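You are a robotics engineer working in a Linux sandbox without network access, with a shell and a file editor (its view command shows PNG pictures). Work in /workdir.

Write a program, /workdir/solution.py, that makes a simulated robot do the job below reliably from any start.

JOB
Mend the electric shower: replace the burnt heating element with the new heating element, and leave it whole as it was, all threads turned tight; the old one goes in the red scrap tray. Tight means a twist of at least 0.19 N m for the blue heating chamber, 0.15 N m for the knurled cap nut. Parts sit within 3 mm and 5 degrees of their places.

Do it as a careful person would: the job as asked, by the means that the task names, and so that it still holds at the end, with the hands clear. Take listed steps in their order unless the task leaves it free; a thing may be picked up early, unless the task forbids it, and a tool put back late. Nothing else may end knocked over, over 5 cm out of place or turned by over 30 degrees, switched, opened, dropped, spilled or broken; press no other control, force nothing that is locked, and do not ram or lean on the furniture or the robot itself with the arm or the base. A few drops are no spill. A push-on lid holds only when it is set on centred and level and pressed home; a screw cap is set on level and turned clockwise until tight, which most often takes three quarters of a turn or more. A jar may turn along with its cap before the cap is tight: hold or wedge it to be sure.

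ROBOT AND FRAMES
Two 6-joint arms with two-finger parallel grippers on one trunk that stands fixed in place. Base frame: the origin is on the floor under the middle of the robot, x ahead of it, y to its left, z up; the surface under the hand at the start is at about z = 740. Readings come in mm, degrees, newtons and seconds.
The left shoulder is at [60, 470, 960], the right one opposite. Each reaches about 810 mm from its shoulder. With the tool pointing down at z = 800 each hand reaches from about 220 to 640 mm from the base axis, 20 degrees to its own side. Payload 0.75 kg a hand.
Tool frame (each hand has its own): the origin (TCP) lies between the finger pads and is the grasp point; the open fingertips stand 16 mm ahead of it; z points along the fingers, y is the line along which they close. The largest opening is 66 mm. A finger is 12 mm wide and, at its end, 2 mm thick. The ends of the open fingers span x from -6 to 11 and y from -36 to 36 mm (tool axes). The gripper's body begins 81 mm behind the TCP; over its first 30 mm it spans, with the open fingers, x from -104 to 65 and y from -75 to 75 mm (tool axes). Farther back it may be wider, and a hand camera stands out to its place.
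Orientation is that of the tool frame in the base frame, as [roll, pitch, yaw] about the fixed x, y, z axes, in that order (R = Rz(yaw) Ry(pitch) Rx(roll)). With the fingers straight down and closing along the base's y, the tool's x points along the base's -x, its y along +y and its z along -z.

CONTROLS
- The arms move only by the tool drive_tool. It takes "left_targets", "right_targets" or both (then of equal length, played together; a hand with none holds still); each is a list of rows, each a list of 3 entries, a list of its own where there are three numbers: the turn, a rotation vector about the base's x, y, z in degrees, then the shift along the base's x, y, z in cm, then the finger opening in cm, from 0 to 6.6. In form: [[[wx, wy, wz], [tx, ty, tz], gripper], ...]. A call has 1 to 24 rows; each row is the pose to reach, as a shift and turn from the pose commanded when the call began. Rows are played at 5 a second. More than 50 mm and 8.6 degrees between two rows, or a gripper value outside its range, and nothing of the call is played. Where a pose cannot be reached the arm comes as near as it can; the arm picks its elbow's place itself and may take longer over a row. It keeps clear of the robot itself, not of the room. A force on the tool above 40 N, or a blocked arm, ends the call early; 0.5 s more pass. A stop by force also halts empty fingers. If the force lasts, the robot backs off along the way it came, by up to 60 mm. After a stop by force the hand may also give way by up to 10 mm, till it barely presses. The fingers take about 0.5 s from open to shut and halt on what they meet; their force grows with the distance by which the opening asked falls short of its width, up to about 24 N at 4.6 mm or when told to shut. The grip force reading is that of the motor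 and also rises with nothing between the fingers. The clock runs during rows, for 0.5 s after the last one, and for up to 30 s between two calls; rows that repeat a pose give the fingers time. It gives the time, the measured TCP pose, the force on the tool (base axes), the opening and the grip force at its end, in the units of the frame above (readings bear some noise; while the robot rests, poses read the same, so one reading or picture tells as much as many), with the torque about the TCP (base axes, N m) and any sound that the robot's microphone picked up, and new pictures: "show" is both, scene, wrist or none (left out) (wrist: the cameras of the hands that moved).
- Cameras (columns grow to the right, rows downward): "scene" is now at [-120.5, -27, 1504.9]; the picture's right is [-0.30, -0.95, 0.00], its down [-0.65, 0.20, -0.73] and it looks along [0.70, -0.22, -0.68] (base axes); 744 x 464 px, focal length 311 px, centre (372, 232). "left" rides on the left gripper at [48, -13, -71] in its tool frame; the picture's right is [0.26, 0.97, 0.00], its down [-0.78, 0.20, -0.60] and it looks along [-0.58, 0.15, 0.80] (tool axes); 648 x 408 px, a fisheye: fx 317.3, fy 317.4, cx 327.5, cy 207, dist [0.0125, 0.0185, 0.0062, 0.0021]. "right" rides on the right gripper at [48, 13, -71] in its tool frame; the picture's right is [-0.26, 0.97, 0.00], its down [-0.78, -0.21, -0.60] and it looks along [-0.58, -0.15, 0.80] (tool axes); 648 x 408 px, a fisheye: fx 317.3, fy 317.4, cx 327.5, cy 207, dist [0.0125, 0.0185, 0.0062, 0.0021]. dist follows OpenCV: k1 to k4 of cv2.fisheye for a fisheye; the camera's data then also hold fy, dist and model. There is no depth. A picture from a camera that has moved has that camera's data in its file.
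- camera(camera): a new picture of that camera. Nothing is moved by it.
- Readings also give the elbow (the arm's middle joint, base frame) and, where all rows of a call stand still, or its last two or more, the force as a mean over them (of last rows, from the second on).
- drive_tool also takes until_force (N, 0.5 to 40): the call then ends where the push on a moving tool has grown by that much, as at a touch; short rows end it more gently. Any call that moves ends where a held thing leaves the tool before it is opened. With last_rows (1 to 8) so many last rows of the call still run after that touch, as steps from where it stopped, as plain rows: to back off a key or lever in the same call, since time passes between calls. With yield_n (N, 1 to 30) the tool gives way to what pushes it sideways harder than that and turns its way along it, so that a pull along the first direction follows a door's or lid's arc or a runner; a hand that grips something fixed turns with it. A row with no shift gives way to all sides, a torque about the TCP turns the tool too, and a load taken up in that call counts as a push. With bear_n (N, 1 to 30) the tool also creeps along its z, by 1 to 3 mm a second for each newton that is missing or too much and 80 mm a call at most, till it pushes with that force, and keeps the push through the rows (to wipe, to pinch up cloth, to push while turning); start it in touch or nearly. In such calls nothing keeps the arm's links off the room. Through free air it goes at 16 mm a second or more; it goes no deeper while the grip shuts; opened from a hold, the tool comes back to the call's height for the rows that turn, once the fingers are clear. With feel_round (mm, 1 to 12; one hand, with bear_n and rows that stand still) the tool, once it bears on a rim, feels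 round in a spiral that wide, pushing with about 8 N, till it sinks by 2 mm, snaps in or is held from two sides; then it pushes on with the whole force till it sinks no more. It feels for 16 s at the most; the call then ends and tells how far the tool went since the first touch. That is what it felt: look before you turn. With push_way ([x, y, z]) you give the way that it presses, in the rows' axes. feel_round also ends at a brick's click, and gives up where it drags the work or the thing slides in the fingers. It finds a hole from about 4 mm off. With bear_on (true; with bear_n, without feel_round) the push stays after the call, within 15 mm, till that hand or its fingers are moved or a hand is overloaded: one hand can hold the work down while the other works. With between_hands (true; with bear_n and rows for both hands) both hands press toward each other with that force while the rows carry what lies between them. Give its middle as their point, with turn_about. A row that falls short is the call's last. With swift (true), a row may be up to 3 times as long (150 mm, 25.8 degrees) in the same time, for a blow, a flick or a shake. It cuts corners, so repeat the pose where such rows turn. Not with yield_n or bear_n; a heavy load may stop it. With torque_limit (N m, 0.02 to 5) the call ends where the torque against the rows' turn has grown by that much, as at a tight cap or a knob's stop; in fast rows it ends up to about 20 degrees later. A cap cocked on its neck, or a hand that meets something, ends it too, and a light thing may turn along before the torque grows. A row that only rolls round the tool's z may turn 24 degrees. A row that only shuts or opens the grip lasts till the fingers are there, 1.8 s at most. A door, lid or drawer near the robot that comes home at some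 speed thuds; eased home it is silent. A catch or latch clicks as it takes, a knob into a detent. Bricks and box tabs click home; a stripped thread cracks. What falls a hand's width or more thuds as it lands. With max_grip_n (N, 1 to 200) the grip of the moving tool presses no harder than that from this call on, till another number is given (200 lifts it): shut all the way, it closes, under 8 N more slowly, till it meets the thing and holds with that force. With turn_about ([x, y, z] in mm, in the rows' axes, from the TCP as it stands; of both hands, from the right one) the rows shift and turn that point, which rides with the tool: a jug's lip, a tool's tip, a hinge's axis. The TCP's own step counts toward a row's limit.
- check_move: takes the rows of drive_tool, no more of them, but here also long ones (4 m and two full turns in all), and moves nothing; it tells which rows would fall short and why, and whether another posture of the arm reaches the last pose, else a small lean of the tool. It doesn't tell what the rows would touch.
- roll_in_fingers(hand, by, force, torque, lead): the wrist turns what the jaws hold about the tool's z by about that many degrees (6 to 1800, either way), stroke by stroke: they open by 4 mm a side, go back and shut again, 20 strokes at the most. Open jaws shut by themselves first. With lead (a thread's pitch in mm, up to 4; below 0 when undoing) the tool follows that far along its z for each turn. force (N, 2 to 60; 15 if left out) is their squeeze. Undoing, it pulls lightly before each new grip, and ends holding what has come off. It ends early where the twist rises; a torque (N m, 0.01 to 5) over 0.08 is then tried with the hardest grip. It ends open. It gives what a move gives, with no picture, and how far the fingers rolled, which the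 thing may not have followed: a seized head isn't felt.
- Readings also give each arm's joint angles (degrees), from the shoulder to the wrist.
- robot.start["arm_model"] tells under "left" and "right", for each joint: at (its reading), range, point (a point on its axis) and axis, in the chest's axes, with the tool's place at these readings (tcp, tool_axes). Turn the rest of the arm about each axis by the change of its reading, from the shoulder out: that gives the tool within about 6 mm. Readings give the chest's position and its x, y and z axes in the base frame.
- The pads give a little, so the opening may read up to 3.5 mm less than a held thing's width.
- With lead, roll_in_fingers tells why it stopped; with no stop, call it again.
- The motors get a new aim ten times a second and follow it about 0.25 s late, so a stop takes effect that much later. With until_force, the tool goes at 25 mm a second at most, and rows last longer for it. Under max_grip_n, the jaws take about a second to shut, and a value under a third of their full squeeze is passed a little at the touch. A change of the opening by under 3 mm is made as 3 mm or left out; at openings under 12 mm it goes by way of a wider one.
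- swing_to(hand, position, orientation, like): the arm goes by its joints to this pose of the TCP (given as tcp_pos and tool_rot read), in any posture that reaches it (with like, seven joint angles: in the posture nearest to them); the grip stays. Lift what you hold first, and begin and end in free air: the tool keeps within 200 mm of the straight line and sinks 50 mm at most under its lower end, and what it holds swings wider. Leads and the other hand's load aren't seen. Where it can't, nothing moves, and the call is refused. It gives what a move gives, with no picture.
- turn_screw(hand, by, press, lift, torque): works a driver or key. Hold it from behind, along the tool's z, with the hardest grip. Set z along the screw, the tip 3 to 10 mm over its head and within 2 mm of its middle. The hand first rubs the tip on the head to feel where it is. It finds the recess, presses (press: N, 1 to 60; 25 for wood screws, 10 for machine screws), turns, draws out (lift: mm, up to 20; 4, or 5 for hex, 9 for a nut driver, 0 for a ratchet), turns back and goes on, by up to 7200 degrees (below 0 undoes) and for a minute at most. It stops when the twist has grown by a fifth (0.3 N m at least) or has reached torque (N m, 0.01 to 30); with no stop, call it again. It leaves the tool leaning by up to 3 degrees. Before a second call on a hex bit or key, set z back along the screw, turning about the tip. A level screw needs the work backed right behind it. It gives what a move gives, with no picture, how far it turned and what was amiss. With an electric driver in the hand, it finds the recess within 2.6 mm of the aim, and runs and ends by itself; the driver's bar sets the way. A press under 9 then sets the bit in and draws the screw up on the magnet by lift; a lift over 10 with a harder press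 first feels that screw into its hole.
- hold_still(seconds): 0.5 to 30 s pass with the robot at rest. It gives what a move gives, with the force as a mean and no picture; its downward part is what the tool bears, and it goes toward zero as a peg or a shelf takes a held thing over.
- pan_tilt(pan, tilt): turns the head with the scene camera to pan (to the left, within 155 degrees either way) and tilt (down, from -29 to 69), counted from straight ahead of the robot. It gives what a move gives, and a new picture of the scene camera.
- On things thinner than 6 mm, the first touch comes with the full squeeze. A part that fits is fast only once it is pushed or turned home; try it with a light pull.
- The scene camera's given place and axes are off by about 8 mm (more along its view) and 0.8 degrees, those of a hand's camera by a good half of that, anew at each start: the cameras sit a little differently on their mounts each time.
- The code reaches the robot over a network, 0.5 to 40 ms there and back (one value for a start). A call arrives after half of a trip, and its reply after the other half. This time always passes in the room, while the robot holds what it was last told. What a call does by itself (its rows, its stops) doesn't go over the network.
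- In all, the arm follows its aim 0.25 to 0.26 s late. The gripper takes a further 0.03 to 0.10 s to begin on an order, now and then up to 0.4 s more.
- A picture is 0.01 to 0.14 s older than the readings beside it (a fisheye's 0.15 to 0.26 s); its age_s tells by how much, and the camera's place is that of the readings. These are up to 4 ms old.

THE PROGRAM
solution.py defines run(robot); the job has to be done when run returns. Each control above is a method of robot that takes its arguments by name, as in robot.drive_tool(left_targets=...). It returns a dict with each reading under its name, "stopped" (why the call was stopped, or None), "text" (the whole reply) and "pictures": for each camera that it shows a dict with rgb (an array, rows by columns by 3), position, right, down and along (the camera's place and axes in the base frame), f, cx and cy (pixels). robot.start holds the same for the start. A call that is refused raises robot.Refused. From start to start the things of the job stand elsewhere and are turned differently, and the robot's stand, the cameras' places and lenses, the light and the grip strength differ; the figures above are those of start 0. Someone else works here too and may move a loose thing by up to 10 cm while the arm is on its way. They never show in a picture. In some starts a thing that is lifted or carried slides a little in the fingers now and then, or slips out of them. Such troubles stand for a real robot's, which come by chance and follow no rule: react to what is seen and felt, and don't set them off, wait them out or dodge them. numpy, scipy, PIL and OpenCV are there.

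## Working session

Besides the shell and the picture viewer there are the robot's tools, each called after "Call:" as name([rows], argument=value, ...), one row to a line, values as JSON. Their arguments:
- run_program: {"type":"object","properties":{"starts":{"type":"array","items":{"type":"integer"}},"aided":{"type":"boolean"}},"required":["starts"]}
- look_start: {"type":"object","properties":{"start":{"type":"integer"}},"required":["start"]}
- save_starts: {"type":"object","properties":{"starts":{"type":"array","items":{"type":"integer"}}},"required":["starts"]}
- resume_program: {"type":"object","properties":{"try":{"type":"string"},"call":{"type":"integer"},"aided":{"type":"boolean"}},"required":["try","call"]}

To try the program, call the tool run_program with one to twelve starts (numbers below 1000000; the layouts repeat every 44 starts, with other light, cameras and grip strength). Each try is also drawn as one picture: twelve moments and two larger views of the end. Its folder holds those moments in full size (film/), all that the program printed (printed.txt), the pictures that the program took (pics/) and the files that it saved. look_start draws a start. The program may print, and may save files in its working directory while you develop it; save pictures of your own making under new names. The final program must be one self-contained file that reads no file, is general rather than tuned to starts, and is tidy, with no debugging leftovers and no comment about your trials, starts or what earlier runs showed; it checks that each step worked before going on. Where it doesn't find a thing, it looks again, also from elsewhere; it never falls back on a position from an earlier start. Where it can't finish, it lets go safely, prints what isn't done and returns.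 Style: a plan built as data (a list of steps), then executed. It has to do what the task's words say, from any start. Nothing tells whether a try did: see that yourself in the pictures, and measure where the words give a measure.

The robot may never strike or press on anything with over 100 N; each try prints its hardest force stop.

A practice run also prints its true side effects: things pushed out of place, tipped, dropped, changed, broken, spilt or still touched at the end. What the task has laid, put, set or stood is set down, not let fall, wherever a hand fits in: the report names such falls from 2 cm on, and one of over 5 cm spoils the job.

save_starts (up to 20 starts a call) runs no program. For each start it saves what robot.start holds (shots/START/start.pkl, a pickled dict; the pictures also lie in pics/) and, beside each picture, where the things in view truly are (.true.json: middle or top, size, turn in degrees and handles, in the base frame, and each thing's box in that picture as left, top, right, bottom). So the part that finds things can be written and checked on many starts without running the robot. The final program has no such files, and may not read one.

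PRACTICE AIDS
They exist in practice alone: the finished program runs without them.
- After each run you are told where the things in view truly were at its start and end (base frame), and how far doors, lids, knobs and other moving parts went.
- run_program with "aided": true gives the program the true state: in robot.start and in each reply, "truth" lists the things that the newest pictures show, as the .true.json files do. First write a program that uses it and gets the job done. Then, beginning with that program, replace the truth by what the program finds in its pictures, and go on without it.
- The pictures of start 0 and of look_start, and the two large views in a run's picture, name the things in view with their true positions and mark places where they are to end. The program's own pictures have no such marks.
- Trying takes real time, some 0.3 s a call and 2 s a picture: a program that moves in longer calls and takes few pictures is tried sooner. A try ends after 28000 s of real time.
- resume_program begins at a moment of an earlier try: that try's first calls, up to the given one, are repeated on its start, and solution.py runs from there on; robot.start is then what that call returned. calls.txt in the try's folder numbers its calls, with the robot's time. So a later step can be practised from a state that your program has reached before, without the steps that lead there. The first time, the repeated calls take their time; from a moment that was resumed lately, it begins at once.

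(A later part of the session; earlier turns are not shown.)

Call:
run_program(starts=[1003,2017,3031,4045,5059,6073,7087,8101,9115,10129,11143,12157], aided=false)

```text
start 1003: the program ran to its end; ended at 684 s after 440 calls; force stops 0; side effects: none; picture: runs/035_start1003/film.png
truly, at the start (base frame, mm): grey spray plate middle [525.0, 145.0, 840.0], turned -90.0 degrees; new heating element middle [403.0, 85.0, 749.0], turned -84.0 degrees; knurled cap nut middle [525.0, 145.0, 868.0], turned -90.0 degrees; scrap top [515.0, -38.0, 744.0], turned 23.0 degrees; red scrap tray middle [515.0, -38.0, 752.0], turned 23.0 degrees; notched timber block middle [410.0, -300.0, 765.0], turned -86.0 degrees; red grommet middle [580.0, -260.0, 749.0], turned -90.0 degrees; punched steel stud middle [565.0, -340.0, 757.0], turned -3.0 degrees
truly, at the end (base frame, mm): grey spray plate middle [524.0, 145.0, 840.0], turned -90.0 degrees; knurled cap nut middle [525.0, 145.0, 868.0], turned -119.0 degrees; burnt heating element middle [515.0, -35.0, 767.0], turned -161.0 degrees; scrap top [515.0, -38.0, 744.0], turned 23.0 degrees; head track middle [410.0, -560.0, 755.0], turned -92.0 degrees; yellow conduit middle [494.0, -535.0, 762.0], turned -90.0 degrees; notched timber block middle [410.0, -300.0, 765.0], turned -86.0 degrees; punched steel stud middle [565.0, -340.0, 757.0], turned -3.0 degrees
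done: find the shower
done: measure the shower
done: match the right arm to the left
done: stand the new element ready
done: take off the cap nut
done: take off the spray plate
done: take off the heating chamber
done: see how the burnt element sits
done: put the burnt element in the scrap tray
done: plug in the new element
done: screw on the heating chamber
done: set on the spray plate
done: screw on the cap nut
done: take the hands clear

start 2017: the program ran to its end; ended at 629 s after 423 calls; force stops 0; side effects: none; picture: runs/035_start2017/film.png
truly, at the start (base frame, mm): grey spray plate middle [425.0, 45.0, 840.0], turned -90.0 degrees; new heating element middle [296.0, 35.0, 749.0], turned -48.0 degrees; knurled cap nut middle [425.0, 45.0, 868.0], turned -90.0 degrees; scrap top [390.0, -108.0, 744.0], turned -76.0 degrees; red scrap tray middle [390.0, -108.0, 752.0], turned -76.0 degrees; leaflet middle [678.0, 102.0, 873.0], turned -102.0 degrees; notched timber block middle [310.0, -400.0, 765.0], turned -86.0 degrees; red grommet middle [480.0, -360.0, 749.0], turned -90.0 degrees; punched steel stud middle [465.0, -440.0, 757.0], turned -3.0 degrees
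truly, at the end (base frame, mm): grey spray plate middle [425.0, 44.0, 840.0], turned -90.0 degrees; knurled cap nut middle [425.0, 45.0, 868.0], turned -30.0 degrees; burnt heating element middle [388.0, -109.0, 767.0], turned -161.0 degrees; scrap top [390.0, -108.0, 744.0], turned -76.0 degrees; notched timber block middle [310.0, -400.0, 765.0], turned -86.0 degrees; punched steel stud middle [465.0, -440.0, 757.0], turned -3.0 degrees; yellow conduit middle [394.0, -635.0, 762.0], turned -90.0 degrees; head track middle [310.0, -660.0, 755.0], turned -92.0 degrees; red grommet middle [480.0, -360.0, 749.0], turned -90.0 degrees
done: find the shower
done: measure the shower
done: match the right arm to the left
done: stand the new element ready
done: take off the cap nut
done: take off the spray plate
done: take off the heating chamber
done: see how the burnt element sits
done: put the burnt element in the scrap tray
done: plug in the new element
done: screw on the heating chamber
done: set on the spray plate
done: screw on the cap nut
done: take the hands clear

start 3031: the program ran to its end; ended at 777 s after 515 calls; force stops 0; side effects: none; picture: runs/035_start3031/film.png
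truly, at the start (base frame, mm): grey spray plate middle [375.0, -5.0, 840.0], turned -90.0 degrees; new heating element middle [324.0, 147.0, 749.0], turned -102.0 degrees; knurled cap nut middle [375.0, -5.0, 868.0], turned -90.0 degrees; scrap top [397.0, -192.0, 744.0], turned 131.0 degrees; red scrap tray middle [397.0, -192.0, 752.0], turned 131.0 degrees; leaflet middle [622.0, -99.0, 873.0], turned -82.0 degrees
truly, at the end (base frame, mm): grey spray plate middle [376.0, -6.0, 840.0], turned -90.0 degrees; knurled cap nut middle [375.0, -5.0, 868.0], turned -117.0 degrees; burnt heating element middle [396.0, -194.0, 767.0], turned -180.0 degrees; scrap top [397.0, -192.0, 744.0], turned 131.0 degrees; notched timber block middle [260.0, -450.0, 765.0], turned -86.0 degrees; punched steel stud middle [415.0, -490.0, 757.0], turned -3.0 degrees; red grommet middle [430.0, -410.0, 749.0], turned -90.0 degrees; yellow conduit middle [344.0, -685.0, 762.0], turned -90.0 degrees; head track middle [260.0, -710.0, 755.0], turned -92.0 degrees; red scrap tray middle [397.0, -192.0, 752.0], turned 131.0 degrees
done: find the shower
done: measure the shower
done: match the right arm to the left
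done: stand the new element ready
trouble (take off the cap nut): the cap nut slipped from the fingers
done: take off the cap nut
done: take off the spray plate
done: take off the heating chamber
done: see how the burnt element sits
done: put the burnt element in the scrap tray
done: plug in the new element
done: screw on the heating chamber
trouble (set on the spray plate): the spray plate did not sit right
done: set on the spray plate
done: screw on the cap nut
done: take the hands clear

start 4045: the program ran to its end; ended at 602 s after 391 calls; force stops 0; side effects: none; picture: runs/035_start4045/film.png
truly, at the start (base frame, mm): grey spray plate middle [425.0, 145.0, 840.0], turned -90.0 degrees; new heating element middle [361.0, 52.0, 749.0], turned 94.0 degrees; knurled cap nut middle [425.0, 145.0, 868.0], turned -90.0 degrees; scrap top [344.0, -93.0, 744.0], turned -25.0 degrees; red scrap tray middle [344.0, -93.0, 752.0], turned -25.0 degrees; notched timber block middle [310.0, -300.0, 765.0], turned -86.0 degrees; red grommet middle [480.0, -260.0, 749.0], turned -90.0 degrees; leaflet middle [631.0, 48.0, 873.0], turned -97.0 degrees; punched steel stud middle [465.0, -340.0, 757.0], turned -3.0 degrees
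truly, at the end (base frame, mm): grey spray plate middle [425.0, 144.0, 840.0], turned -91.0 degrees; knurled cap nut middle [425.0, 145.0, 868.0], turned -110.0 degrees; burnt heating element middle [343.0, -98.0, 767.0], turned -180.0 degrees; scrap top [344.0, -93.0, 744.0], turned -25.0 degrees; head track middle [310.0, -560.0, 755.0], turned -92.0 degrees; yellow conduit middle [394.0, -535.0, 762.0], turned -90.0 degrees; notched timber block middle [310.0, -300.0, 765.0], turned -86.0 degrees; punched steel stud middle [465.0, -340.0, 757.0], turned -3.0 degrees; red grommet middle [480.0, -260.0, 749.0], turned -90.0 degrees
done: find the shower
done: measure the shower
done: match the right arm to the left
done: stand the new element ready
done: take off the cap nut
done: take off the spray plate
done: take off the heating chamber
done: see how the burnt element sits
done: put the burnt element in the scrap tray
done: plug in the new element
done: screw on the heating chamber
done: set on the spray plate
done: screw on the cap nut
done: take the hands clear

start 5059: the program ran to its end; ended at 692 s after 434 calls; force stops 0; side effects: none; picture: runs/035_start5059/film.png
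truly, at the start (base frame, mm): grey spray plate middle [475.0, 95.0, 840.0], turned -90.0 degrees; new heating element middle [437.0, -32.0, 749.0], turned 48.0 degrees; knurled cap nut middle [475.0, 95.0, 868.0], turned -90.0 degrees; scrap top [455.0, -164.0, 744.0], turned -49.0 degrees; red scrap tray middle [455.0, -164.0, 752.0], turned -49.0 degrees; notched timber block middle [360.0, -350.0, 765.0], turned -86.0 degrees; red grommet middle [530.0, -310.0, 749.0], turned -90.0 degrees; punched steel stud middle [515.0, -390.0, 757.0], turned -3.0 degrees; leaflet middle [702.0, 189.0, 873.0], turned -88.0 degrees
truly, at the end (base frame, mm): grey spray plate middle [475.0, 94.0, 840.0], turned -95.0 degrees; knurled cap nut middle [475.0, 95.0, 868.0], turned -90.0 degrees; burnt heating element middle [457.0, -158.0, 767.0], turned -179.0 degrees; scrap top [455.0, -164.0, 744.0], turned -49.0 degrees; notched timber block middle [360.0, -350.0, 765.0], turned -86.0 degrees; head track middle [360.0, -610.0, 755.0], turned -92.0 degrees; yellow conduit middle [444.0, -585.0, 762.0], turned -90.0 degrees; punched steel stud middle [515.0, -390.0, 757.0], turned -3.0 degrees; red grommet middle [530.0, -310.0, 749.0], turned -90.0 degrees
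done: find the shower
done: measure the shower
done: match the right arm to the left
done: stand the new element ready
done: take off the cap nut
done: take off the spray plate
done: take off the heating chamber
done: see how the burnt element sits
done: put the burnt element in the scrap tray
done: plug in the new element
done: screw on the heating chamber
done: set on the spray plate
done: screw on the cap nut
done: take the hands clear

start 6073: the program ran to its end; ended at 650 s after 435 calls; force stops 1, the hardest at 45 N; side effects: none; picture: runs/035_start6073/film.png
truly, at the start (base frame, mm): grey spray plate middle [425.0, 45.0, 840.0], turned -90.0 degrees; new heating element middle [270.0, 22.0, 749.0], turned -171.0 degrees; knurled cap nut middle [425.0, 45.0, 868.0], turned -90.0 degrees; scrap top [354.0, -153.0, 744.0], turned -36.0 degrees; red scrap tray middle [354.0, -153.0, 752.0], turned -36.0 degrees; notched timber block middle [310.0, -400.0, 765.0], turned -86.0 degrees
truly, at the end (base frame, mm): grey spray plate middle [426.0, 44.0, 840.0], turned -90.0 degrees; knurled cap nut middle [425.0, 45.0, 868.0], turned -29.0 degrees; burnt heating element middle [354.0, -153.0, 767.0], turned -139.0 degrees; scrap top [354.0, -153.0, 744.0], turned -36.0 degrees; notched timber block middle [310.0, -400.0, 765.0], turned -86.0 degrees; punched steel stud middle [465.0, -440.0, 757.0], turned -3.0 degrees; yellow conduit middle [394.0, -635.0, 762.0], turned -90.0 degrees; head track middle [310.0, -660.0, 755.0], turned -92.0 degrees; red grommet middle [480.0, -360.0, 749.0], turned -90.0 degrees
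done: find the shower
done: measure the shower
done: match the right arm to the left
done: stand the new element ready
done: take off the cap nut
done: take off the spray plate
done: take off the heating chamber
done: see how the burnt element sits
done: put the burnt element in the scrap tray
done: plug in the new element
done: screw on the heating chamber
done: set on the spray plate
done: screw on the cap nut
done: take the hands clear

start 7087: the program ran to its end; ended at 613 s after 404 calls; force stops 0; side effects: none; picture: runs/035_start7087/film.png
truly, at the start (base frame, mm): grey spray plate middle [475.0, 95.0, 840.0], turned -90.0 degrees; new heating element middle [379.0, -27.0, 749.0], turned -177.0 degrees; knurled cap nut middle [475.0, 95.0, 868.0], turned -90.0 degrees; scrap top [482.0, -68.0, 744.0], turned -105.0 degrees; red scrap tray middle [482.0, -68.0, 752.0], turned -105.0 degrees; notched timber block middle [360.0, -350.0, 765.0], turned -86.0 degrees; red grommet middle [530.0, -310.0, 749.0], turned -90.0 degrees; leaflet middle [713.0, 194.0, 873.0], turned -84.0 degrees; punched steel stud middle [515.0, -390.0, 757.0], turned -3.0 degrees
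truly, at the end (base frame, mm): grey spray plate middle [474.0, 96.0, 840.0], turned -90.0 degrees; knurled cap nut middle [475.0, 95.0, 868.0], turned 42.0 degrees; burnt heating element middle [471.0, -64.0, 767.0], turned -158.0 degrees; scrap top [482.0, -68.0, 744.0], turned -105.0 degrees; notched timber block middle [360.0, -350.0, 765.0], turned -86.0 degrees; head track middle [360.0, -610.0, 755.0], turned -92.0 degrees; yellow conduit middle [444.0, -585.0, 762.0], turned -90.0 degrees; punched steel stud middle [515.0, -390.0, 757.0], turned -3.0 degrees; red grommet middle [530.0, -310.0, 749.0], turned -90.0 degrees
done: find the shower
done: measure the shower
done: match the right arm to the left
done: stand the new element ready
done: take off the cap nut
done: take off the spray plate
done: take off the heating chamber
done: see how the burnt element sits
done: put the burnt element in the scrap tray
done: plug in the new element
done: screw on the heating chamber
done: set on the spray plate
done: screw on the cap nut
done: take the hands clear

start 8101: the program ran to its end; ended at 1573 s after 854 calls; force stops 0; side effects: none; picture: runs/035_start8101/film.png
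truly, at the start (base frame, mm): grey spray plate middle [425.0, 45.0, 840.0], turned -90.0 degrees; new heating element middle [314.0, 60.0, 749.0], turned -102.0 degrees; knurled cap nut middle [425.0, 45.0, 868.0], turned -90.0 degrees; scrap top [371.0, -178.0, 744.0], turned -37.0 degrees; red scrap tray middle [371.0, -178.0, 752.0], turned -37.0 degrees; leaflet middle [604.0, -72.0, 873.0], turned -88.0 degrees; notched timber block middle [310.0, -400.0, 765.0], turned -86.0 degrees; red grommet middle [480.0, -360.0, 749.0], turned -90.0 degrees
truly, at the end (base frame, mm): grey spray plate middle [460.0, 158.0, 759.0], turned -1.0 degrees; new heating element middle [417.0, 209.0, 764.0], turned -57.0 degrees; blue heating chamber middle [425.0, 45.0, 828.0], turned -90.0 degrees; knurled cap nut middle [358.0, 174.0, 750.0], turned -17.0 degrees; scrap top [371.0, -178.0, 744.0], turned -37.0 degrees; notched timber block middle [310.0, -400.0, 765.0], turned -86.0 degrees; punched steel stud middle [465.0, -440.0, 757.0], turned -3.0 degrees; yellow conduit middle [394.0, -635.0, 762.0], turned -90.0 degrees; head track middle [310.0, -660.0, 755.0], turned -92.0 degrees; red grommet middle [480.0, -360.0, 749.0], turned -90.0 degrees; red scrap tray middle [371.0, -178.0, 752.0], turned -37.0 degrees
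done: find the shower
done: measure the shower
done: match the right arm to the left
done: stand the new element ready
done: take off the cap nut
trouble (take off the spray plate): the spray plate slipped from the fingers
trouble (take off the spray plate): the spray plate is nowhere to be seen
trouble (take off the spray plate): the left arm was stopped in row 2 (left hand): the arm was blocked (hand on something outside); the commanded pose is now the measured one
trouble (take off the spray plate): the spray plate is nowhere to be seen
trouble (take off the spray plate): the spray plate is nowhere to be seen
trouble (take off the spray plate): the spray plate is nowhere to be seen
trouble (take off the spray plate): the spray plate is nowhere to be seen
trouble (take off the spray plate): the left arm is held up on its way
not done: take off the spray plate; take off the heating chamber; see how the burnt element sits; put the burnt element in the scrap tray; plug in the new element; screw on the heating chamber; set on the spray plate; screw on the cap nut; take the hands clear

start 9115: the program ran to its end; ended at 656 s after 412 calls; force stops 0; side effects: none; picture: runs/035_start9115/film.png
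truly, at the start (base frame, mm): grey spray plate middle [425.0, 95.0, 840.0], turned -90.0 degrees; new heating element middle [399.0, -5.0, 749.0], turned -67.0 degrees; knurled cap nut middle [425.0, 95.0, 868.0], turned -90.0 degrees; scrap top [318.0, -164.0, 744.0], turned -75.0 degrees; red scrap tray middle [318.0, -164.0, 752.0], turned -75.0 degrees; leaflet middle [678.0, 151.0, 873.0], turned -94.0 degrees; notched timber block middle [310.0, -350.0, 765.0], turned -86.0 degrees; red grommet middle [480.0, -310.0, 749.0], turned -90.0 degrees; punched steel stud middle [465.0, -390.0, 757.0], turned -3.0 degrees
truly, at the end (base frame, mm): grey spray plate middle [426.0, 94.0, 840.0], turned -92.0 degrees; knurled cap nut middle [425.0, 95.0, 868.0], turned 60.0 degrees; burnt heating element middle [317.0, -163.0, 767.0], turned -151.0 degrees; scrap top [318.0, -164.0, 744.0], turned -75.0 degrees; notched timber block middle [310.0, -350.0, 765.0], turned -86.0 degrees; yellow conduit middle [394.0, -585.0, 762.0], turned -90.0 degrees; head track middle [310.0, -610.0, 755.0], turned -92.0 degrees; punched steel stud middle [465.0, -390.0, 757.0], turned -3.0 degrees; red grommet middle [480.0, -310.0, 749.0], turned -90.0 degrees
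done: find the shower
done: measure the shower
done: match the right arm to the left
done: stand the new element ready
done: take off the cap nut
done: take off the spray plate
done: take off the heating chamber
done: see how the burnt element sits
done: put the burnt element in the scrap tray
done: plug in the new element
done: screw on the heating chamber
done: set on the spray plate
done: screw on the cap nut
done: take the hands clear

start 10129: the program ran to its end; ended at 789 s after 497 calls; force stops 0; side effects: none; picture: runs/035_start10129/film.png
truly, at the start (base frame, mm): grey spray plate middle [425.0, 45.0, 840.0], turned -90.0 degrees; new heating element middle [559.0, -58.0, 749.0], turned 17.0 degrees; knurled cap nut middle [425.0, 45.0, 868.0], turned -90.0 degrees; scrap top [368.0, -206.0, 744.0], turned -64.0 degrees; red scrap tray middle [368.0, -206.0, 752.0], turned -64.0 degrees; notched timber block middle [310.0, -400.0, 765.0], turned -86.0 degrees; red grommet middle [480.0, -360.0, 749.0], turned -90.0 degrees; leaflet middle [713.0, -39.0, 873.0], turned -86.0 degrees; punched steel stud middle [465.0, -440.0, 757.0], turned -3.0 degrees
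truly, at the end (base frame, mm): grey spray plate middle [426.0, 45.0, 840.0], turned -106.0 degrees; blue heating chamber middle [425.0, 45.0, 828.0], turned 69.0 degrees; knurled cap nut middle [409.0, 274.0, 750.0], turned -39.0 degrees; burnt heating element middle [361.0, -204.0, 767.0], turned 179.0 degrees; scrap top [368.0, -206.0, 744.0], turned -64.0 degrees; notched timber block middle [310.0, -400.0, 765.0], turned -86.0 degrees; punched steel stud middle [465.0, -440.0, 757.0], turned -3.0 degrees; yellow conduit middle [394.0, -635.0, 762.0], turned -90.0 degrees; head track middle [310.0, -660.0, 755.0], turned -92.0 degrees; red grommet middle [480.0, -360.0, 749.0], turned -90.0 degrees; red scrap tray middle [368.0, -206.0, 752.0], turned -64.0 degrees
done: find the shower
done: measure the shower
done: match the right arm to the left
done: stand the new element ready
done: take off the cap nut
done: take off the spray plate
done: take off the heating chamber
done: see how the burnt element sits
done: put the burnt element in the scrap tray
done: plug in the new element
done: screw on the heating chamber
trouble (set on the spray plate): the spray plate slipped from the fingers
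done: set on the spray plate
trouble (screw on the cap nut): the cap nut slipped from the fingers
trouble (screw on the cap nut): the cap nut slipped from the fingers
trouble (screw on the cap nut): no hand can get at the cap nut
trouble (screw on the cap nut): no hand can get at the cap nut
trouble (screw on the cap nut): no hand can get at the cap nut
trouble (screw on the cap nut): no hand can get at the cap nut
trouble (screw on the cap nut): no hand can get at the cap nut
trouble (screw on the cap nut): no hand can get at the cap nut
not done: screw on the cap nut; take the hands clear

start 11143: the program ran to its end; ended at 656 s after 429 calls; force stops 1, the hardest at 40 N; side effects: none; picture: runs/035_start11143/film.png
truly, at the start (base frame, mm): grey spray plate middle [425.0, 45.0, 840.0], turned -90.0 degrees; new heating element middle [278.0, -11.0, 749.0], turned 101.0 degrees; knurled cap nut middle [425.0, 45.0, 868.0], turned -90.0 degrees; scrap top [362.0, -141.0, 744.0], turned -18.0 degrees; red scrap tray middle [362.0, -141.0, 752.0], turned -18.0 degrees; notched timber block middle [310.0, -400.0, 765.0], turned -86.0 degrees; leaflet middle [667.0, 67.0, 873.0], turned -75.0 degrees; red grommet middle [480.0, -360.0, 749.0], turned -90.0 degrees; punched steel stud middle [465.0, -440.0, 757.0], turned -3.0 degrees
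truly, at the end (base frame, mm): grey spray plate middle [425.0, 45.0, 840.0], turned -91.0 degrees; knurled cap nut middle [425.0, 45.0, 868.0], turned -61.0 degrees; burnt heating element middle [367.0, -132.0, 767.0], turned -161.0 degrees; scrap top [362.0, -141.0, 744.0], turned -18.0 degrees; notched timber block middle [310.0, -400.0, 765.0], turned -86.0 degrees; punched steel stud middle [465.0, -440.0, 757.0], turned -3.0 degrees; yellow conduit middle [394.0, -635.0, 762.0], turned -90.0 degrees; head track middle [310.0, -660.0, 755.0], turned -92.0 degrees; red grommet middle [480.0, -360.0, 749.0], turned -90.0 degrees
done: find the shower
done: measure the shower
done: match the right arm to the left
done: stand the new element ready
done: take off the cap nut
done: take off the spray plate
done: take off the heating chamber
done: see how the burnt element sits
done: put the burnt element in the scrap tray
done: plug in the new element
done: screw on the heating chamber
done: set on the spray plate
done: screw on the cap nut
done: take the hands clear

start 12157: the program ran to its end; ended at 669 s after 428 calls; force stops 0; side effects: none; picture: runs/035_start12157/film.png
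truly, at the start (base frame, mm): grey spray plate middle [375.0, -5.0, 840.0], turned -90.0 degrees; new heating element middle [262.0, 45.0, 749.0], turned -21.0 degrees; knurled cap nut middle [375.0, -5.0, 868.0], turned -90.0 degrees; scrap top [316.0, -173.0, 744.0], turned -156.0 degrees; red scrap tray middle [316.0, -173.0, 752.0], turned -156.0 degrees; leaflet middle [604.0, -2.0, 873.0], turned -82.0 degrees; red grommet middle [430.0, -410.0, 749.0], turned -90.0 degrees; notched timber block middle [260.0, -450.0, 765.0], turned -86.0 degrees; punched steel stud middle [415.0, -490.0, 757.0], turned -3.0 degrees
truly, at the end (base frame, mm): grey spray plate middle [375.0, -6.0, 840.0], turned -91.0 degrees; knurled cap nut middle [375.0, -5.0, 868.0], turned -75.0 degrees; burnt heating element middle [312.0, -164.0, 767.0], turned -153.0 degrees; scrap top [316.0, -173.0, 744.0], turned -156.0 degrees; notched timber block middle [260.0, -450.0, 765.0], turned -86.0 degrees; punched steel stud middle [415.0, -490.0, 757.0], turned -3.0 degrees; red grommet middle [430.0, -410.0, 749.0], turned -90.0 degrees; yellow conduit middle [344.0, -685.0, 762.0], turned -90.0 degrees; head track middle [260.0, -710.0, 755.0], turned -92.0 degrees; red scrap tray middle [316.0, -173.0, 752.0], turned -156.0 degrees
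done: find the shower
done: measure the shower
done: match the right arm to the left
done: stand the new element ready
done: take off the cap nut
done: take off the spray plate
done: take off the heating chamber
done: see how the burnt element sits
done: put the burnt element in the scrap tray
done: plug in the new element
done: screw on the heating chamber
done: set on the spray plate
done: screw on the cap nut
done: take the hands clear
```

View /workdir/runs/035_start8101/film.png

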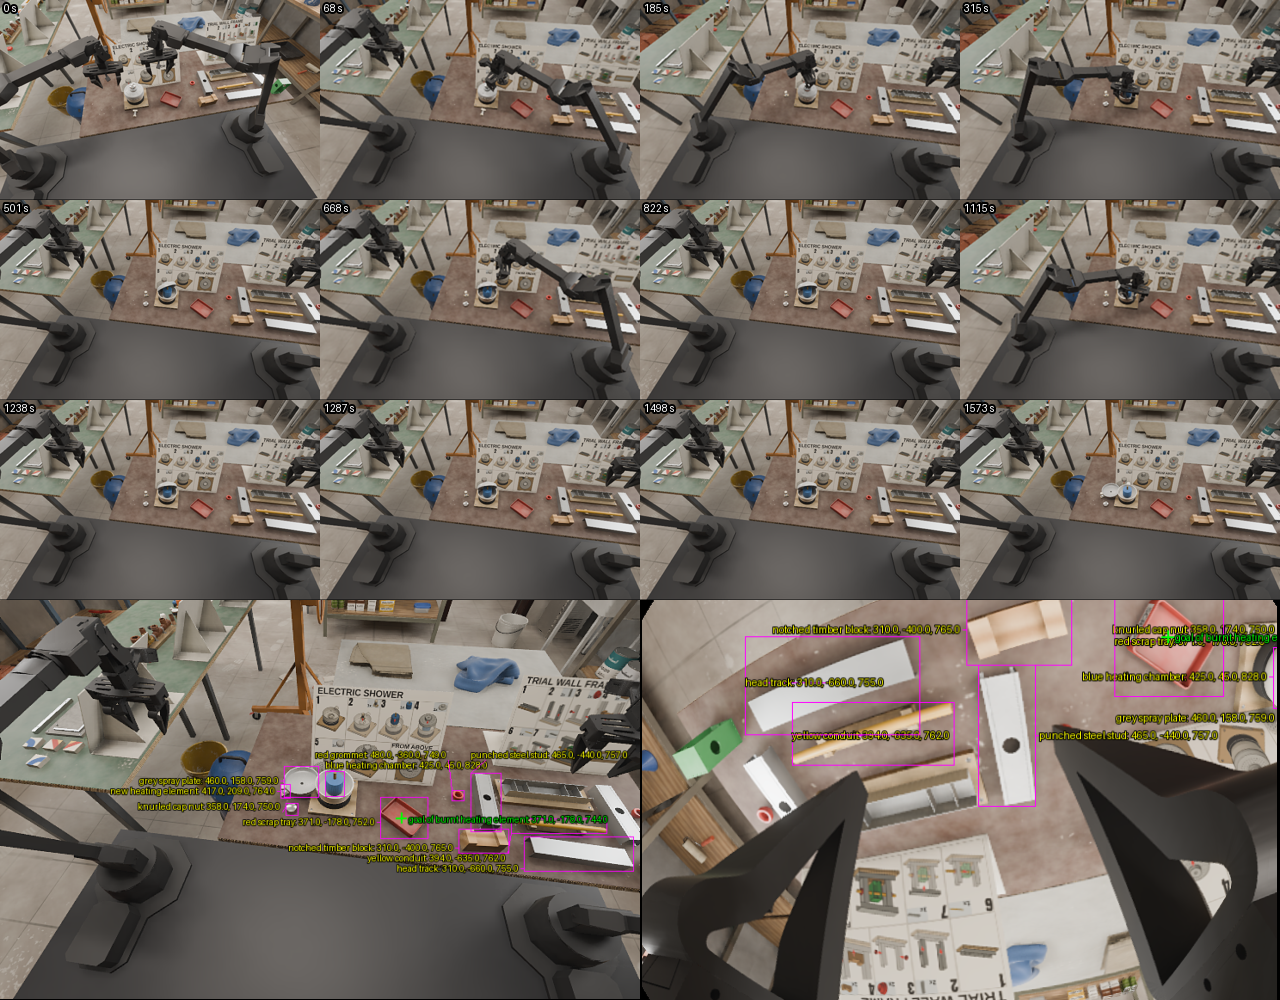

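View /workdir/runs/035_start10129/film.png

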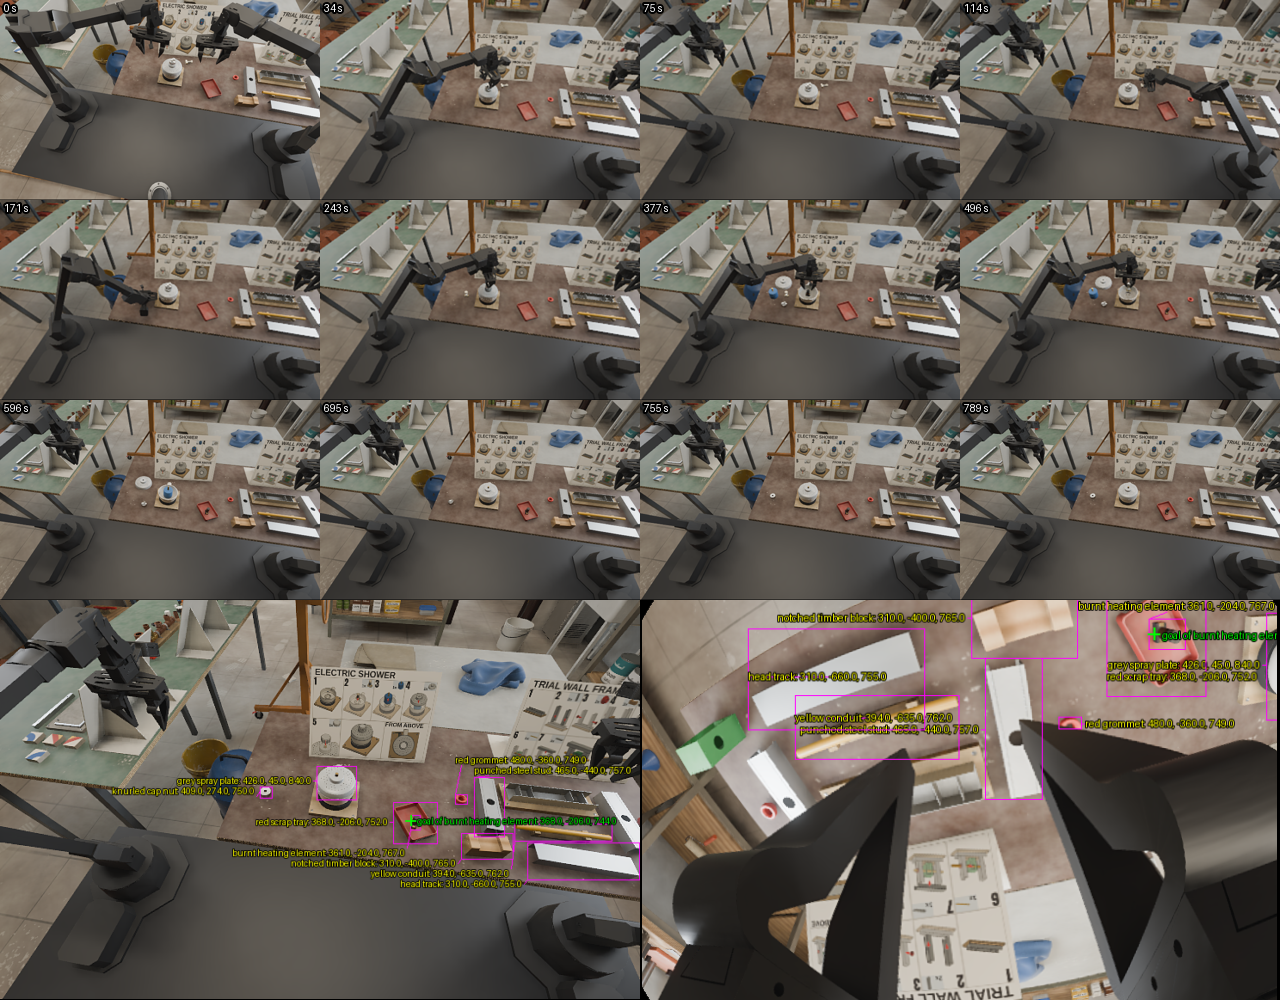

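```bash
cd /workdir && sed -n 330,705p solution.py
```

```text
            self.command = part[-1].copy()
            if self.stopped or "bear_n" in options:
                self.command = self.joints if "measured one" in self.text else self.at_ease
            if self.stopped:
                break

    def with_slack(self, path):
        """Commands under which the joints follow a path in spite of their friction."""
        commands, last, command = [], self.joints, self.command
        for joints in path:
            moves = np.abs(joints - last) > 0.04
            command = np.where(moves, joints - np.where(joints > last, *lags(joints)), command)
            last = np.where(moves, joints, last)
            commands.append(command)
        return commands

    def paced(self, commands, step=45.0, swing=8.0):
        """The same commands with rows put in between wherever a step is too long."""
        rows, last = [], self.command
        for command in commands:
            change = gap(forward(self.hand, last), forward(self.hand, command))
            count = int(max(norm(change[:3]) / step, norm(change[3:]) / swing)) + 1
            rows += [last + (command - last) * (i + 1) / count for i in range(count)]
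            last = command
        return rows

    def line(self, goal, step):
        """Joint angles that take the tool along the straight line to a goal."""
        start, end, path = self.pose[:3, 3], self.solve(goal), []
        if end is not None:
            count = int(max(norm(goal[:3, 3] - start) / step, np.abs(end - self.joints).max() / 7.5)) + 1
            for share in np.arange(1, count + 1) / count:
                joints = self.joints + (end - self.joints) * share
                place = start + (goal[:3, 3] - start) * share
                path.append(self.solve(frame(self.pose_at(joints)[:3, :3], place), joints))
        if end is None or any(joints is None for joints in path):
            raise Trouble(f"the {self.hand} arm cannot reach {goal[:3, 3].round()}")
        return path

    def upward(self, joints, height):
        """Joint angles that raise the tool from a posture to a height, as straight as reach allows."""
        pose, path = self.pose_at(joints), [joints]
        rise = height - pose[2, 3]
        for lift in np.linspace(0, rise, int(rise / 25) + 2)[1:] if rise > 1 else ():
            higher = self.solve(self.within_reach(raised(pose, lift)), path[-1])
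            if higher is None or higher[4] < 15:
                break
            path.append(higher)
        return path

    def tucked(self, joints):
        """A posture high up near the shoulder, with the waist and the last joint as in the given one."""
        place = self.shoulder + 270 * level(SIDE[self.hand] * joints[0]) + 100 * UP
        return self.solve(self.wound(place, joints[5]), joints)

    def across(self, start, end):
        """Joint angles in even steps after one posture, up to another."""
        count = int(max(norm(self.pose_at(end)[:3, 3] - self.pose_at(start)[:3, 3]) / 32,
                        np.abs(end - start).max() / 7)) + 1
        return list(np.linspace(start, end, count + 1))[1:]

    def follow(self, path, free=True, **options):
        """Run along joint angles. In free air, learn where each joint now stands in its slack."""
        before, rows = self.joints, self.paced(self.with_slack(path))
        self.play(rows + rows[-1:], **options)
        if free and not self.stopped:
            lag = np.where(np.abs(self.joints - before) > 0.08, path[-1], self.joints) - self.command
            self.command = self.joints - np.clip(lag, *lags(self.joints))

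    def move(self, goal, step=35.0, **options):
        self.follow(self.line(goal, step), **options)

    def settle(self, goal, sideways=0.9, upright=1.5, tries=6):
        """Correct the pose until the tool stands at the goal; the last sideways bit is the wrist's."""
        for _ in range(tries):
            miss = gap(self.pose, goal)
            if abs(miss[2]) > upright or norm(miss[:2]) > 2.5 or norm(miss[3:]) > 0.9:
                self.move(goal)
            elif norm(miss[:2]) > sideways:
                jacobian = forward(self.hand, self.joints + self.offsets, True)[1]
                nudge = np.linalg.lstsq(jacobian[np.ix_([0, 1, 5], [3, 4, 5])], miss[[0, 1, 5]], rcond=0.02)[0]
                self.follow([self.joints + np.r_[0, 0, 0, nudge]])
            else:
                break

    def relax(self):
        self.play(self.paced([self.at_ease]))

    def lower(self, goal, over, under):
        """Go down in short stages, from `over` a pose to `under` it; tells whether something stopped the tool."""
        for height in np.linspace(over - 3.5, -under, int((over + under - 4) // 5.5) + 2):
            before = self.pose[2, 3]
            self.follow(self.line(raised(goal, height), 3), free=False)
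            short, stuck = self.pose[2, 3] - goal[2, 3] - height, self.pose[2, 3] > before - 1
            if self.stopped or short > 1.8 and self.force[2] > 4.5 or short > 3 and stuck:
                return True
        return False

    def lean_on(self, force):
        """Change of the commands that presses the tool straight down with this force."""
        levers = np.degrees(forward(self.hand, self.joints, True)[1][2]) / 1000
        return -force * levers / STIFFNESS * [0, 1, 1, 0, 0, 0]

    def bear(self, force):
        """Press straight down on what the tool touches."""
        without_slack = np.where([0, 1, 0, 0, 0, 0], self.joints - lags(self.joints)[0], self.command)
        self.play([without_slack + self.lean_on(0.6 * force)])
        for _ in range(5):
            if self.stopped or self.force[2] > force - 2:
                break
            self.play([self.command + self.lean_on(min(force - self.force[2], 10))])

    def roll(self, angle, step=22.0, sink=0.0, **options):
        """Turn the last joint to a reading, while the command sinks by some millimetres."""
        sinking = np.array([0, -sink / forward(self.hand, self.joints, True)[1][2, 1], 0, 0, 0, 0])
        change = np.r_[sinking[:5], angle - self.command[5]]
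        count = int(abs(change[5]) / step) + 1
        self.play([self.command + change * (i + 1) / count for i in range(count)], **options)

    def grip(self, opening):
        """Set the fingers with the arm at ease; gives the width that they stop at."""
        for _ in range(3):
            if opening == self.opening and not self.stopped:
                break
            if np.abs(self.at_ease - self.command).max() > 1.3:
                self.relax()
            self.play([self.at_ease] * 2, opening)
        return self.width

    def look(self):
        """A picture from the hand, taken at rest."""
        for _ in range(3):
            before = self.pose
            self.play([self.command])
            if norm(gap(before, self.pose)[:3]) < 0.7:
                break
        view = View(self.robot.camera(camera=self.hand)["pictures"][self.hand], self.pose @ self.mount)
        view.arm, view.joints, view.tool, view.width = self, self.joints, self.pose, self.width
        return view


# ---------------------------------------------------------------- the spray plate's holes

BENCH = 740.0
RINGS = ((29.0, 18), (37.0, 24), (45.0, 30))
HOLES = np.array([[radius * np.sin(a), radius * np.cos(a), (45 - radius) * 0.023]
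                  for radius, count in RINGS for a in np.arange(count) * 2 * np.pi / count])
HOLES_HIGH = 845.0


def dark_dots(rgb):
    """Middles of small dark spots on a light ground."""
    grey = cv2.GaussianBlur(rgb.astype(np.float32).mean(2), (0, 0), 0.8)
    ground = cv2.morphologyEx(grey, cv2.MORPH_CLOSE, cv2.getStructuringElement(cv2.MORPH_ELLIPSE, (11, 11)))
    depth = (ground - grey) / np.maximum(ground, 30)
    labels, _ = ndimage.label(depth > 0.07)
    dots = []
    for number, box in enumerate(ndimage.find_objects(labels), 1):
        spot = labels[box] == number
        if max(spot.shape) > 12 or spot.sum() < max(3, 0.5 * spot.size):
            continue
        weight = (depth[box] - 0.07) * spot
        if weight.max() > 0.04 and ground[box].mean() > 90:
            row, column = ndimage.center_of_mass(weight)
            dots.append((box[1].start + column, box[0].start + row))
    return np.array(dots).reshape(-1, 2)


def find_plate(view, dots, guess, reach):
    """Pose of the plate's holes (turn known up to 60 degrees) within reach of a guessed one, or None."""
    flat = view.on_plane(dots, guess)
    half = int(reach) + 56
    inside = (np.abs(flat) < half - 1).all(1)
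    dots, flat = dots[inside], flat[inside]
    if len(dots) < 20:
        return None
    votes = np.zeros((2 * half + 1,) * 2, np.float32)
    np.add.at(votes, tuple(np.round(flat + half).astype(int).T), 1)
    radii = np.hypot(*np.mgrid[-56:57, -56:57])
    middles = []
    for scale in (0.88, 0.92, 0.96, 1.0, 1.04, 1.08, 1.12):
        rings = sum(np.exp(-((radii - radius * scale) / 1.4) ** 2) for radius, _ in RINGS)
        score = cv2.filter2D(votes, -1, (rings - 0.3 * (radii < 54 * scale)).astype(np.float32),
                             borderType=cv2.BORDER_CONSTANT)
        middles.append((score.max(), scale, np.array(np.unravel_index(score.argmax(), score.shape)) - half))
    tree, eye = cKDTree(HOLES[:, :2]), view.pose[:3, 3]
    for _, scale, middle in sorted(middles, key=lambda found: -found[0])[:3]:
        local = (flat - middle) / scale
        angle = max(np.arange(-30, 30), key=lambda a: np.exp(-(tree.query(local @ rot_z(a)[:2, :2])[0] / 2) ** 2).sum())
        distance, index = tree.query(local @ rot_z(angle)[:2, :2])
        good = distance < 2.8
        pose = frame(guess[:3, :3] @ rot_z(angle), eye + (carry(guess, np.r_[middle, 0]) - eye) / scale)
        for limit in (4.0, 2.5, 1.2, 0.8):
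            if good.sum() < 18:
                break
            misfit = lambda six: (view.pixels(carry(pose @ frame_of(six), HOLES[index[good]])) - dots[good]).ravel()
            pose = pose @ frame_of(least_squares(misfit, np.zeros(6), loss="soft_l1", f_scale=limit / 3).x)
            distance, index = cKDTree(view.pixels(carry(pose, HOLES))).query(dots)
            good = distance < limit
        if good.sum() >= 24 and np.median(distance[good]) < 0.35:
            return pose
    return None


def calibrate(arm, sightings, resting):
    """Fit joint offsets and camera mount to (view, the holes in the camera's frame) pairs.

    The holes' height and slope are those of `resting`; gives their fitted pose."""
    spread = (0.3, 0.3, 0.3, 0.15, 0.15, 0.1)

    def holes(values):
        return frame(rot_z(values[14]) @ resting[:3, :3], resting[:3, 3] + np.r_[values[12:14], 0])

    def misfit(values):
        mount = frame_of(values[6:12]) @ arm.given_mount
        misses = [gap(holes(values), forward(arm.hand, view.joints + values[:6]) @ mount @ seen) / spread
                  for view, seen in sightings]
        return np.r_[np.ravel(misses), values[:6] / [0.5, 0.5, 0.5, 3, 2, 2], values[6:9] / 6, values[9:12] / 0.5]

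    fit = least_squares(misfit, np.zeros(15), loss="soft_l1", f_scale=2.0)
    arm.offsets, arm.mount, arm.calibrated = fit.x[:6], frame_of(fit.x[6:12]) @ arm.given_mount, True
    return holes(fit.x)


# ---------------------------------------------------------------- shapes and their outlines

# A shape is a stack of layers over its foot: (radius or half length, half width or 0 if round, from, to).
BASE = ((75.0, 75.0, 0.0, 14.0), (53.0, 0, 14.0, 34.0), (59.5, 0, 40.0, 80.0))
HOLLOW = ((50.0, 0, 36.0, 200.0), (52.5, 0, 64.0, 200.0))
SOCKET = ((21.0, 0, 40.0, 57.0),)
ELEMENT = ((14.1, 8.1, 0.0, 11.0), (7.0, 0, 11.0, 35.0), (8.9, 0, 35.0, 46.0))
CHAMBER = ((27.6, 0, 0.0, 53.0), (4.8, 0, 53.0, 80.3))
PLATE = ((60.0, 0, 0.0, 18.0), (47.0, 0, 18.0, 25.0), (21.8, 0, 25.0, 37.0))
NUT = ((18.0, 0, 0.0, 19.0),)
NUT_RIM = ((16.1, 0, 17.0, 17.0),)
NUT_BAND = ((4.8, 0, 0.0, 0.0), (17.6, 0, 0.0, 15.5))
TRAY = ((60.0, 42.5, 0.0, 24.0),)
TRAY_RIM = ((59.5, 42.0, 24.0, 24.0),)
TRAY_HOLLOW = ((56.0, 38.5, -50.0, 200.0),)
TRAY_FLOOR = 4.0


def distance_to(shape, points):
    """Lower bound of the distance from points (in its frame) to a shape; below 0 inside."""
    x, y, z = np.moveaxis(points, -1, 0)
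    round_ = np.hypot(x, y)
    return np.min([np.maximum(np.maximum(np.abs(x) - a, np.abs(y) - b) if b else round_ - a,
                              np.maximum(low - z, z - high)) for a, b, low, high in shape], axis=0)


def rims(shape, count=12):
    """Points round both ends of each layer of a shape."""
    angles = (np.arange(count) + 0.5) * 2 * np.pi / count
    circle = np.c_[np.cos(angles), np.sin(angles)]
    square = np.clip(1.5 * circle, -1, 1)
    return np.array([np.c_[square * [a, b] if b else circle * a, np.full(count, height)]
                     for a, b, low, high in shape for height in (low, high)]).reshape(-1, 3)


def within_fingers(points, width):
    x, y, back = points[..., 0], np.abs(points[..., 1]) - width / 2, FINGER_END + 1 - points[..., 2]
    low, high, thick = finger_section(back)
    return (back > 0) & (y > 0.5) & (y < thick + 1) & (x > low - 1) & (x < high + 2)


def outline(shape, view, pose, spacing=1.3):
    """Points and directions (in the part's frame) of the edges that a view shows of a part."""
    eye = carry(inv(pose), view.pose[:3, 3])
    points, ways = [], []

    def add_line(start, end):
        count = max(2, int(norm(np.subtract(end, start)) / spacing))
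        points.append(np.linspace(start, end, count + 2)[1:-1])
        ways.append(np.tile(unit(np.subtract(end, start)), (count, 1)))

    for a, b, low, high in shape:
        if b:
            corners = [(a, b), (-a, b), (-a, -b), (a, -b)]
            for corner, following in zip(corners, corners[1:] + corners[:1]):
                for height in {low, high}:
                    add_line((*corner, height), (*following, height))
        else:
            angles = np.linspace(0, 2 * np.pi, int(min(6.5 * a / spacing, 90)), endpoint=False)
            for height in {low, high}:
                points.append(np.c_[a * np.cos(angles), a * np.sin(angles), np.full(len(angles), height)])
                ways.append(np.c_[-np.sin(angles), np.cos(angles), 0 * angles])
            spread = np.degrees(np.arccos(min(1.0, a / max(norm(eye[:2]), 1e-6))))
            corners = [a * level(heading(eye) + side * spread)[:2] for side in (-1, 1) if spread]
        for corner in corners if high > low else ():
            add_line((*corner, low), (*corner, high))
    points, ways = np.concatenate(points), np.concatenate(ways)
    sight = (eye - points) / norm(eye - points, axis=1, keepdims=True)
    along = points[:, None] + sight[:, None] * np.geomspace(0.5, 140, 40)[:, None]
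    hidden = (distance_to(shape, along) < -0.08).any(1)
    if view.tool is not None:
        lengths = np.linspace(20, 112, 36)[:, None]
        along = eye - sight[:, None] * np.minimum(lengths, norm(eye - points, axis=1)[:, None, None])
        hidden |= within_fingers(carry(inv(view.tool) @ pose, along), view.width).any(1)
    shown = ~hidden & view.shows(view.pixels(carry(pose, points)), 6)
    return points[shown], ways[shown]


def drawn(view, pose, points, ways):
    """Pixels of edge points, and the direction across the edge at each."""
    pixels = view.pixels(carry(pose, points))
    along = view.pixels(carry(pose, points + 0.3 * ways)) - pixels
    return pixels, along[:, ::-1] * [1, -1] / (norm(along, axis=1, keepdims=True) + 1e-9)


def search_outline(view, shape, guesses, reach, step=1.5):
    """Slide each guessed pose over its level to where its outline lies best on edges; the best come first."""
    blur = max(0.3, 0.6 * step * view.focal[0] / norm(guesses[0][:3, 3] - view.pose[:3, 3]))
    smooth = cv2.GaussianBlur(view.tones, (0, 0), blur)
    by_row, by_column = (2.5 * np.hypot(blur, 0.8) * change for change in np.gradient(smooth, axis=(0, 1)))
    steps = np.arange(-reach, reach + 0.01, step)
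    shifts = np.array([(x, y, 0) for x in steps for y in steps if np.hypot(x, y) <= reach + step / 2])
    results = []
    for pose in guesses:
        points, ways = outline(shape, view, pose, 2 * step)
        if len(points) < 10:
            continue
        across = drawn(view, pose, points, ways)[1].astype(np.float32)[:, :, None]
        pixels = view.pixels(carry(pose, points) + shifts[:, None])
        right, down = sample(by_column, pixels), sample(by_row, pixels)
        crossing = norm(right * across[:, 0] + down * across[:, 1], axis=-1)
        running = norm(down * across[:, 0] - right * across[:, 1], axis=-1)
        score = (np.sqrt(np.clip(crossing - running, 0, 0.6)) * view.shows(pixels)).mean(1)
        results.append((score.max(), shifted(pose, shifts[score.argmax()])))
    return [pose for _, pose in sorted(results, key=lambda result: -result[0])]


def edges_near(view, pixels, across, reach):
    """The likeliest edge within reach of each pixel, seen across the expected one, and how clear it is."""
    steps = np.arange(-reach, reach + 0.01, 0.25)
    places = pixels[:, None] + across[:, None] * steps[:, None]
    change = sample(view.tones, places + 0.6 * across[:, None]) - sample(view.tones, places - 0.6 * across[:, None])
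    strength = norm(change, axis=-1)
    peaks = strength * (strength == ndimage.maximum_filter1d(strength, 5, axis=1))
    peaks[:, [0, -1]] = 0
    best = np.arange(len(pixels)), (np.sqrt(peaks) * np.exp(-(steps / reach) ** 2)).argmax(1)
    return places[best], np.minimum(peaks[best] / 0.12, 1)


def fit_outline(views, shape, pose, play, reaches=(7, 4, 2.5, 2)):
    """Move a part's pose, by about `play` along and about each base axis, onto the edges of some pictures.

    Gives the share of the outline that lies on an edge, and the pose."""
    middle, six = carry(pose, [0, 0, shape[-1][3] * 0.7]), np.zeros(6)
    play = np.maximum(play, 1e-3)

    def moved(values):
        return frame(turn(values[3:]) @ pose[:3, :3], middle + values[:3] + turn(values[3:]) @ (pose[:3, 3] - middle))

    def misses(values):
        now = moved(values)
        return np.concatenate([((view.pixels(carry(now, points)) - found) * across).sum(1)
                               for view, points, across, found, _ in matches])

    def misfit(scaled):
        miss = misses(scaled * play)
        return np.r_[weight * miss / np.sqrt(1 + (miss / (0.3 * reach)) ** 2), 2 * scaled]

    for reach in reaches:
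        matches = []
        for view in views:
            points, ways = outline(shape, view, moved(six))
            if len(points) < 20:
                return 0.0, pose
            pixels, across = drawn(view, moved(six), points, ways)
            matches.append((view, points, across, *edges_near(view, pixels, across, reach)))
        weight = np.concatenate([match[-1] for match in matches])
        six = least_squares(misfit, six / play, max_nfev=15).x * play
    return float(np.mean((np.abs(misses(six)) < 1.0) & (weight > 0.3))), moved(six)


# ---------------------------------------------------------------- the bench, as the head camera shows it
```

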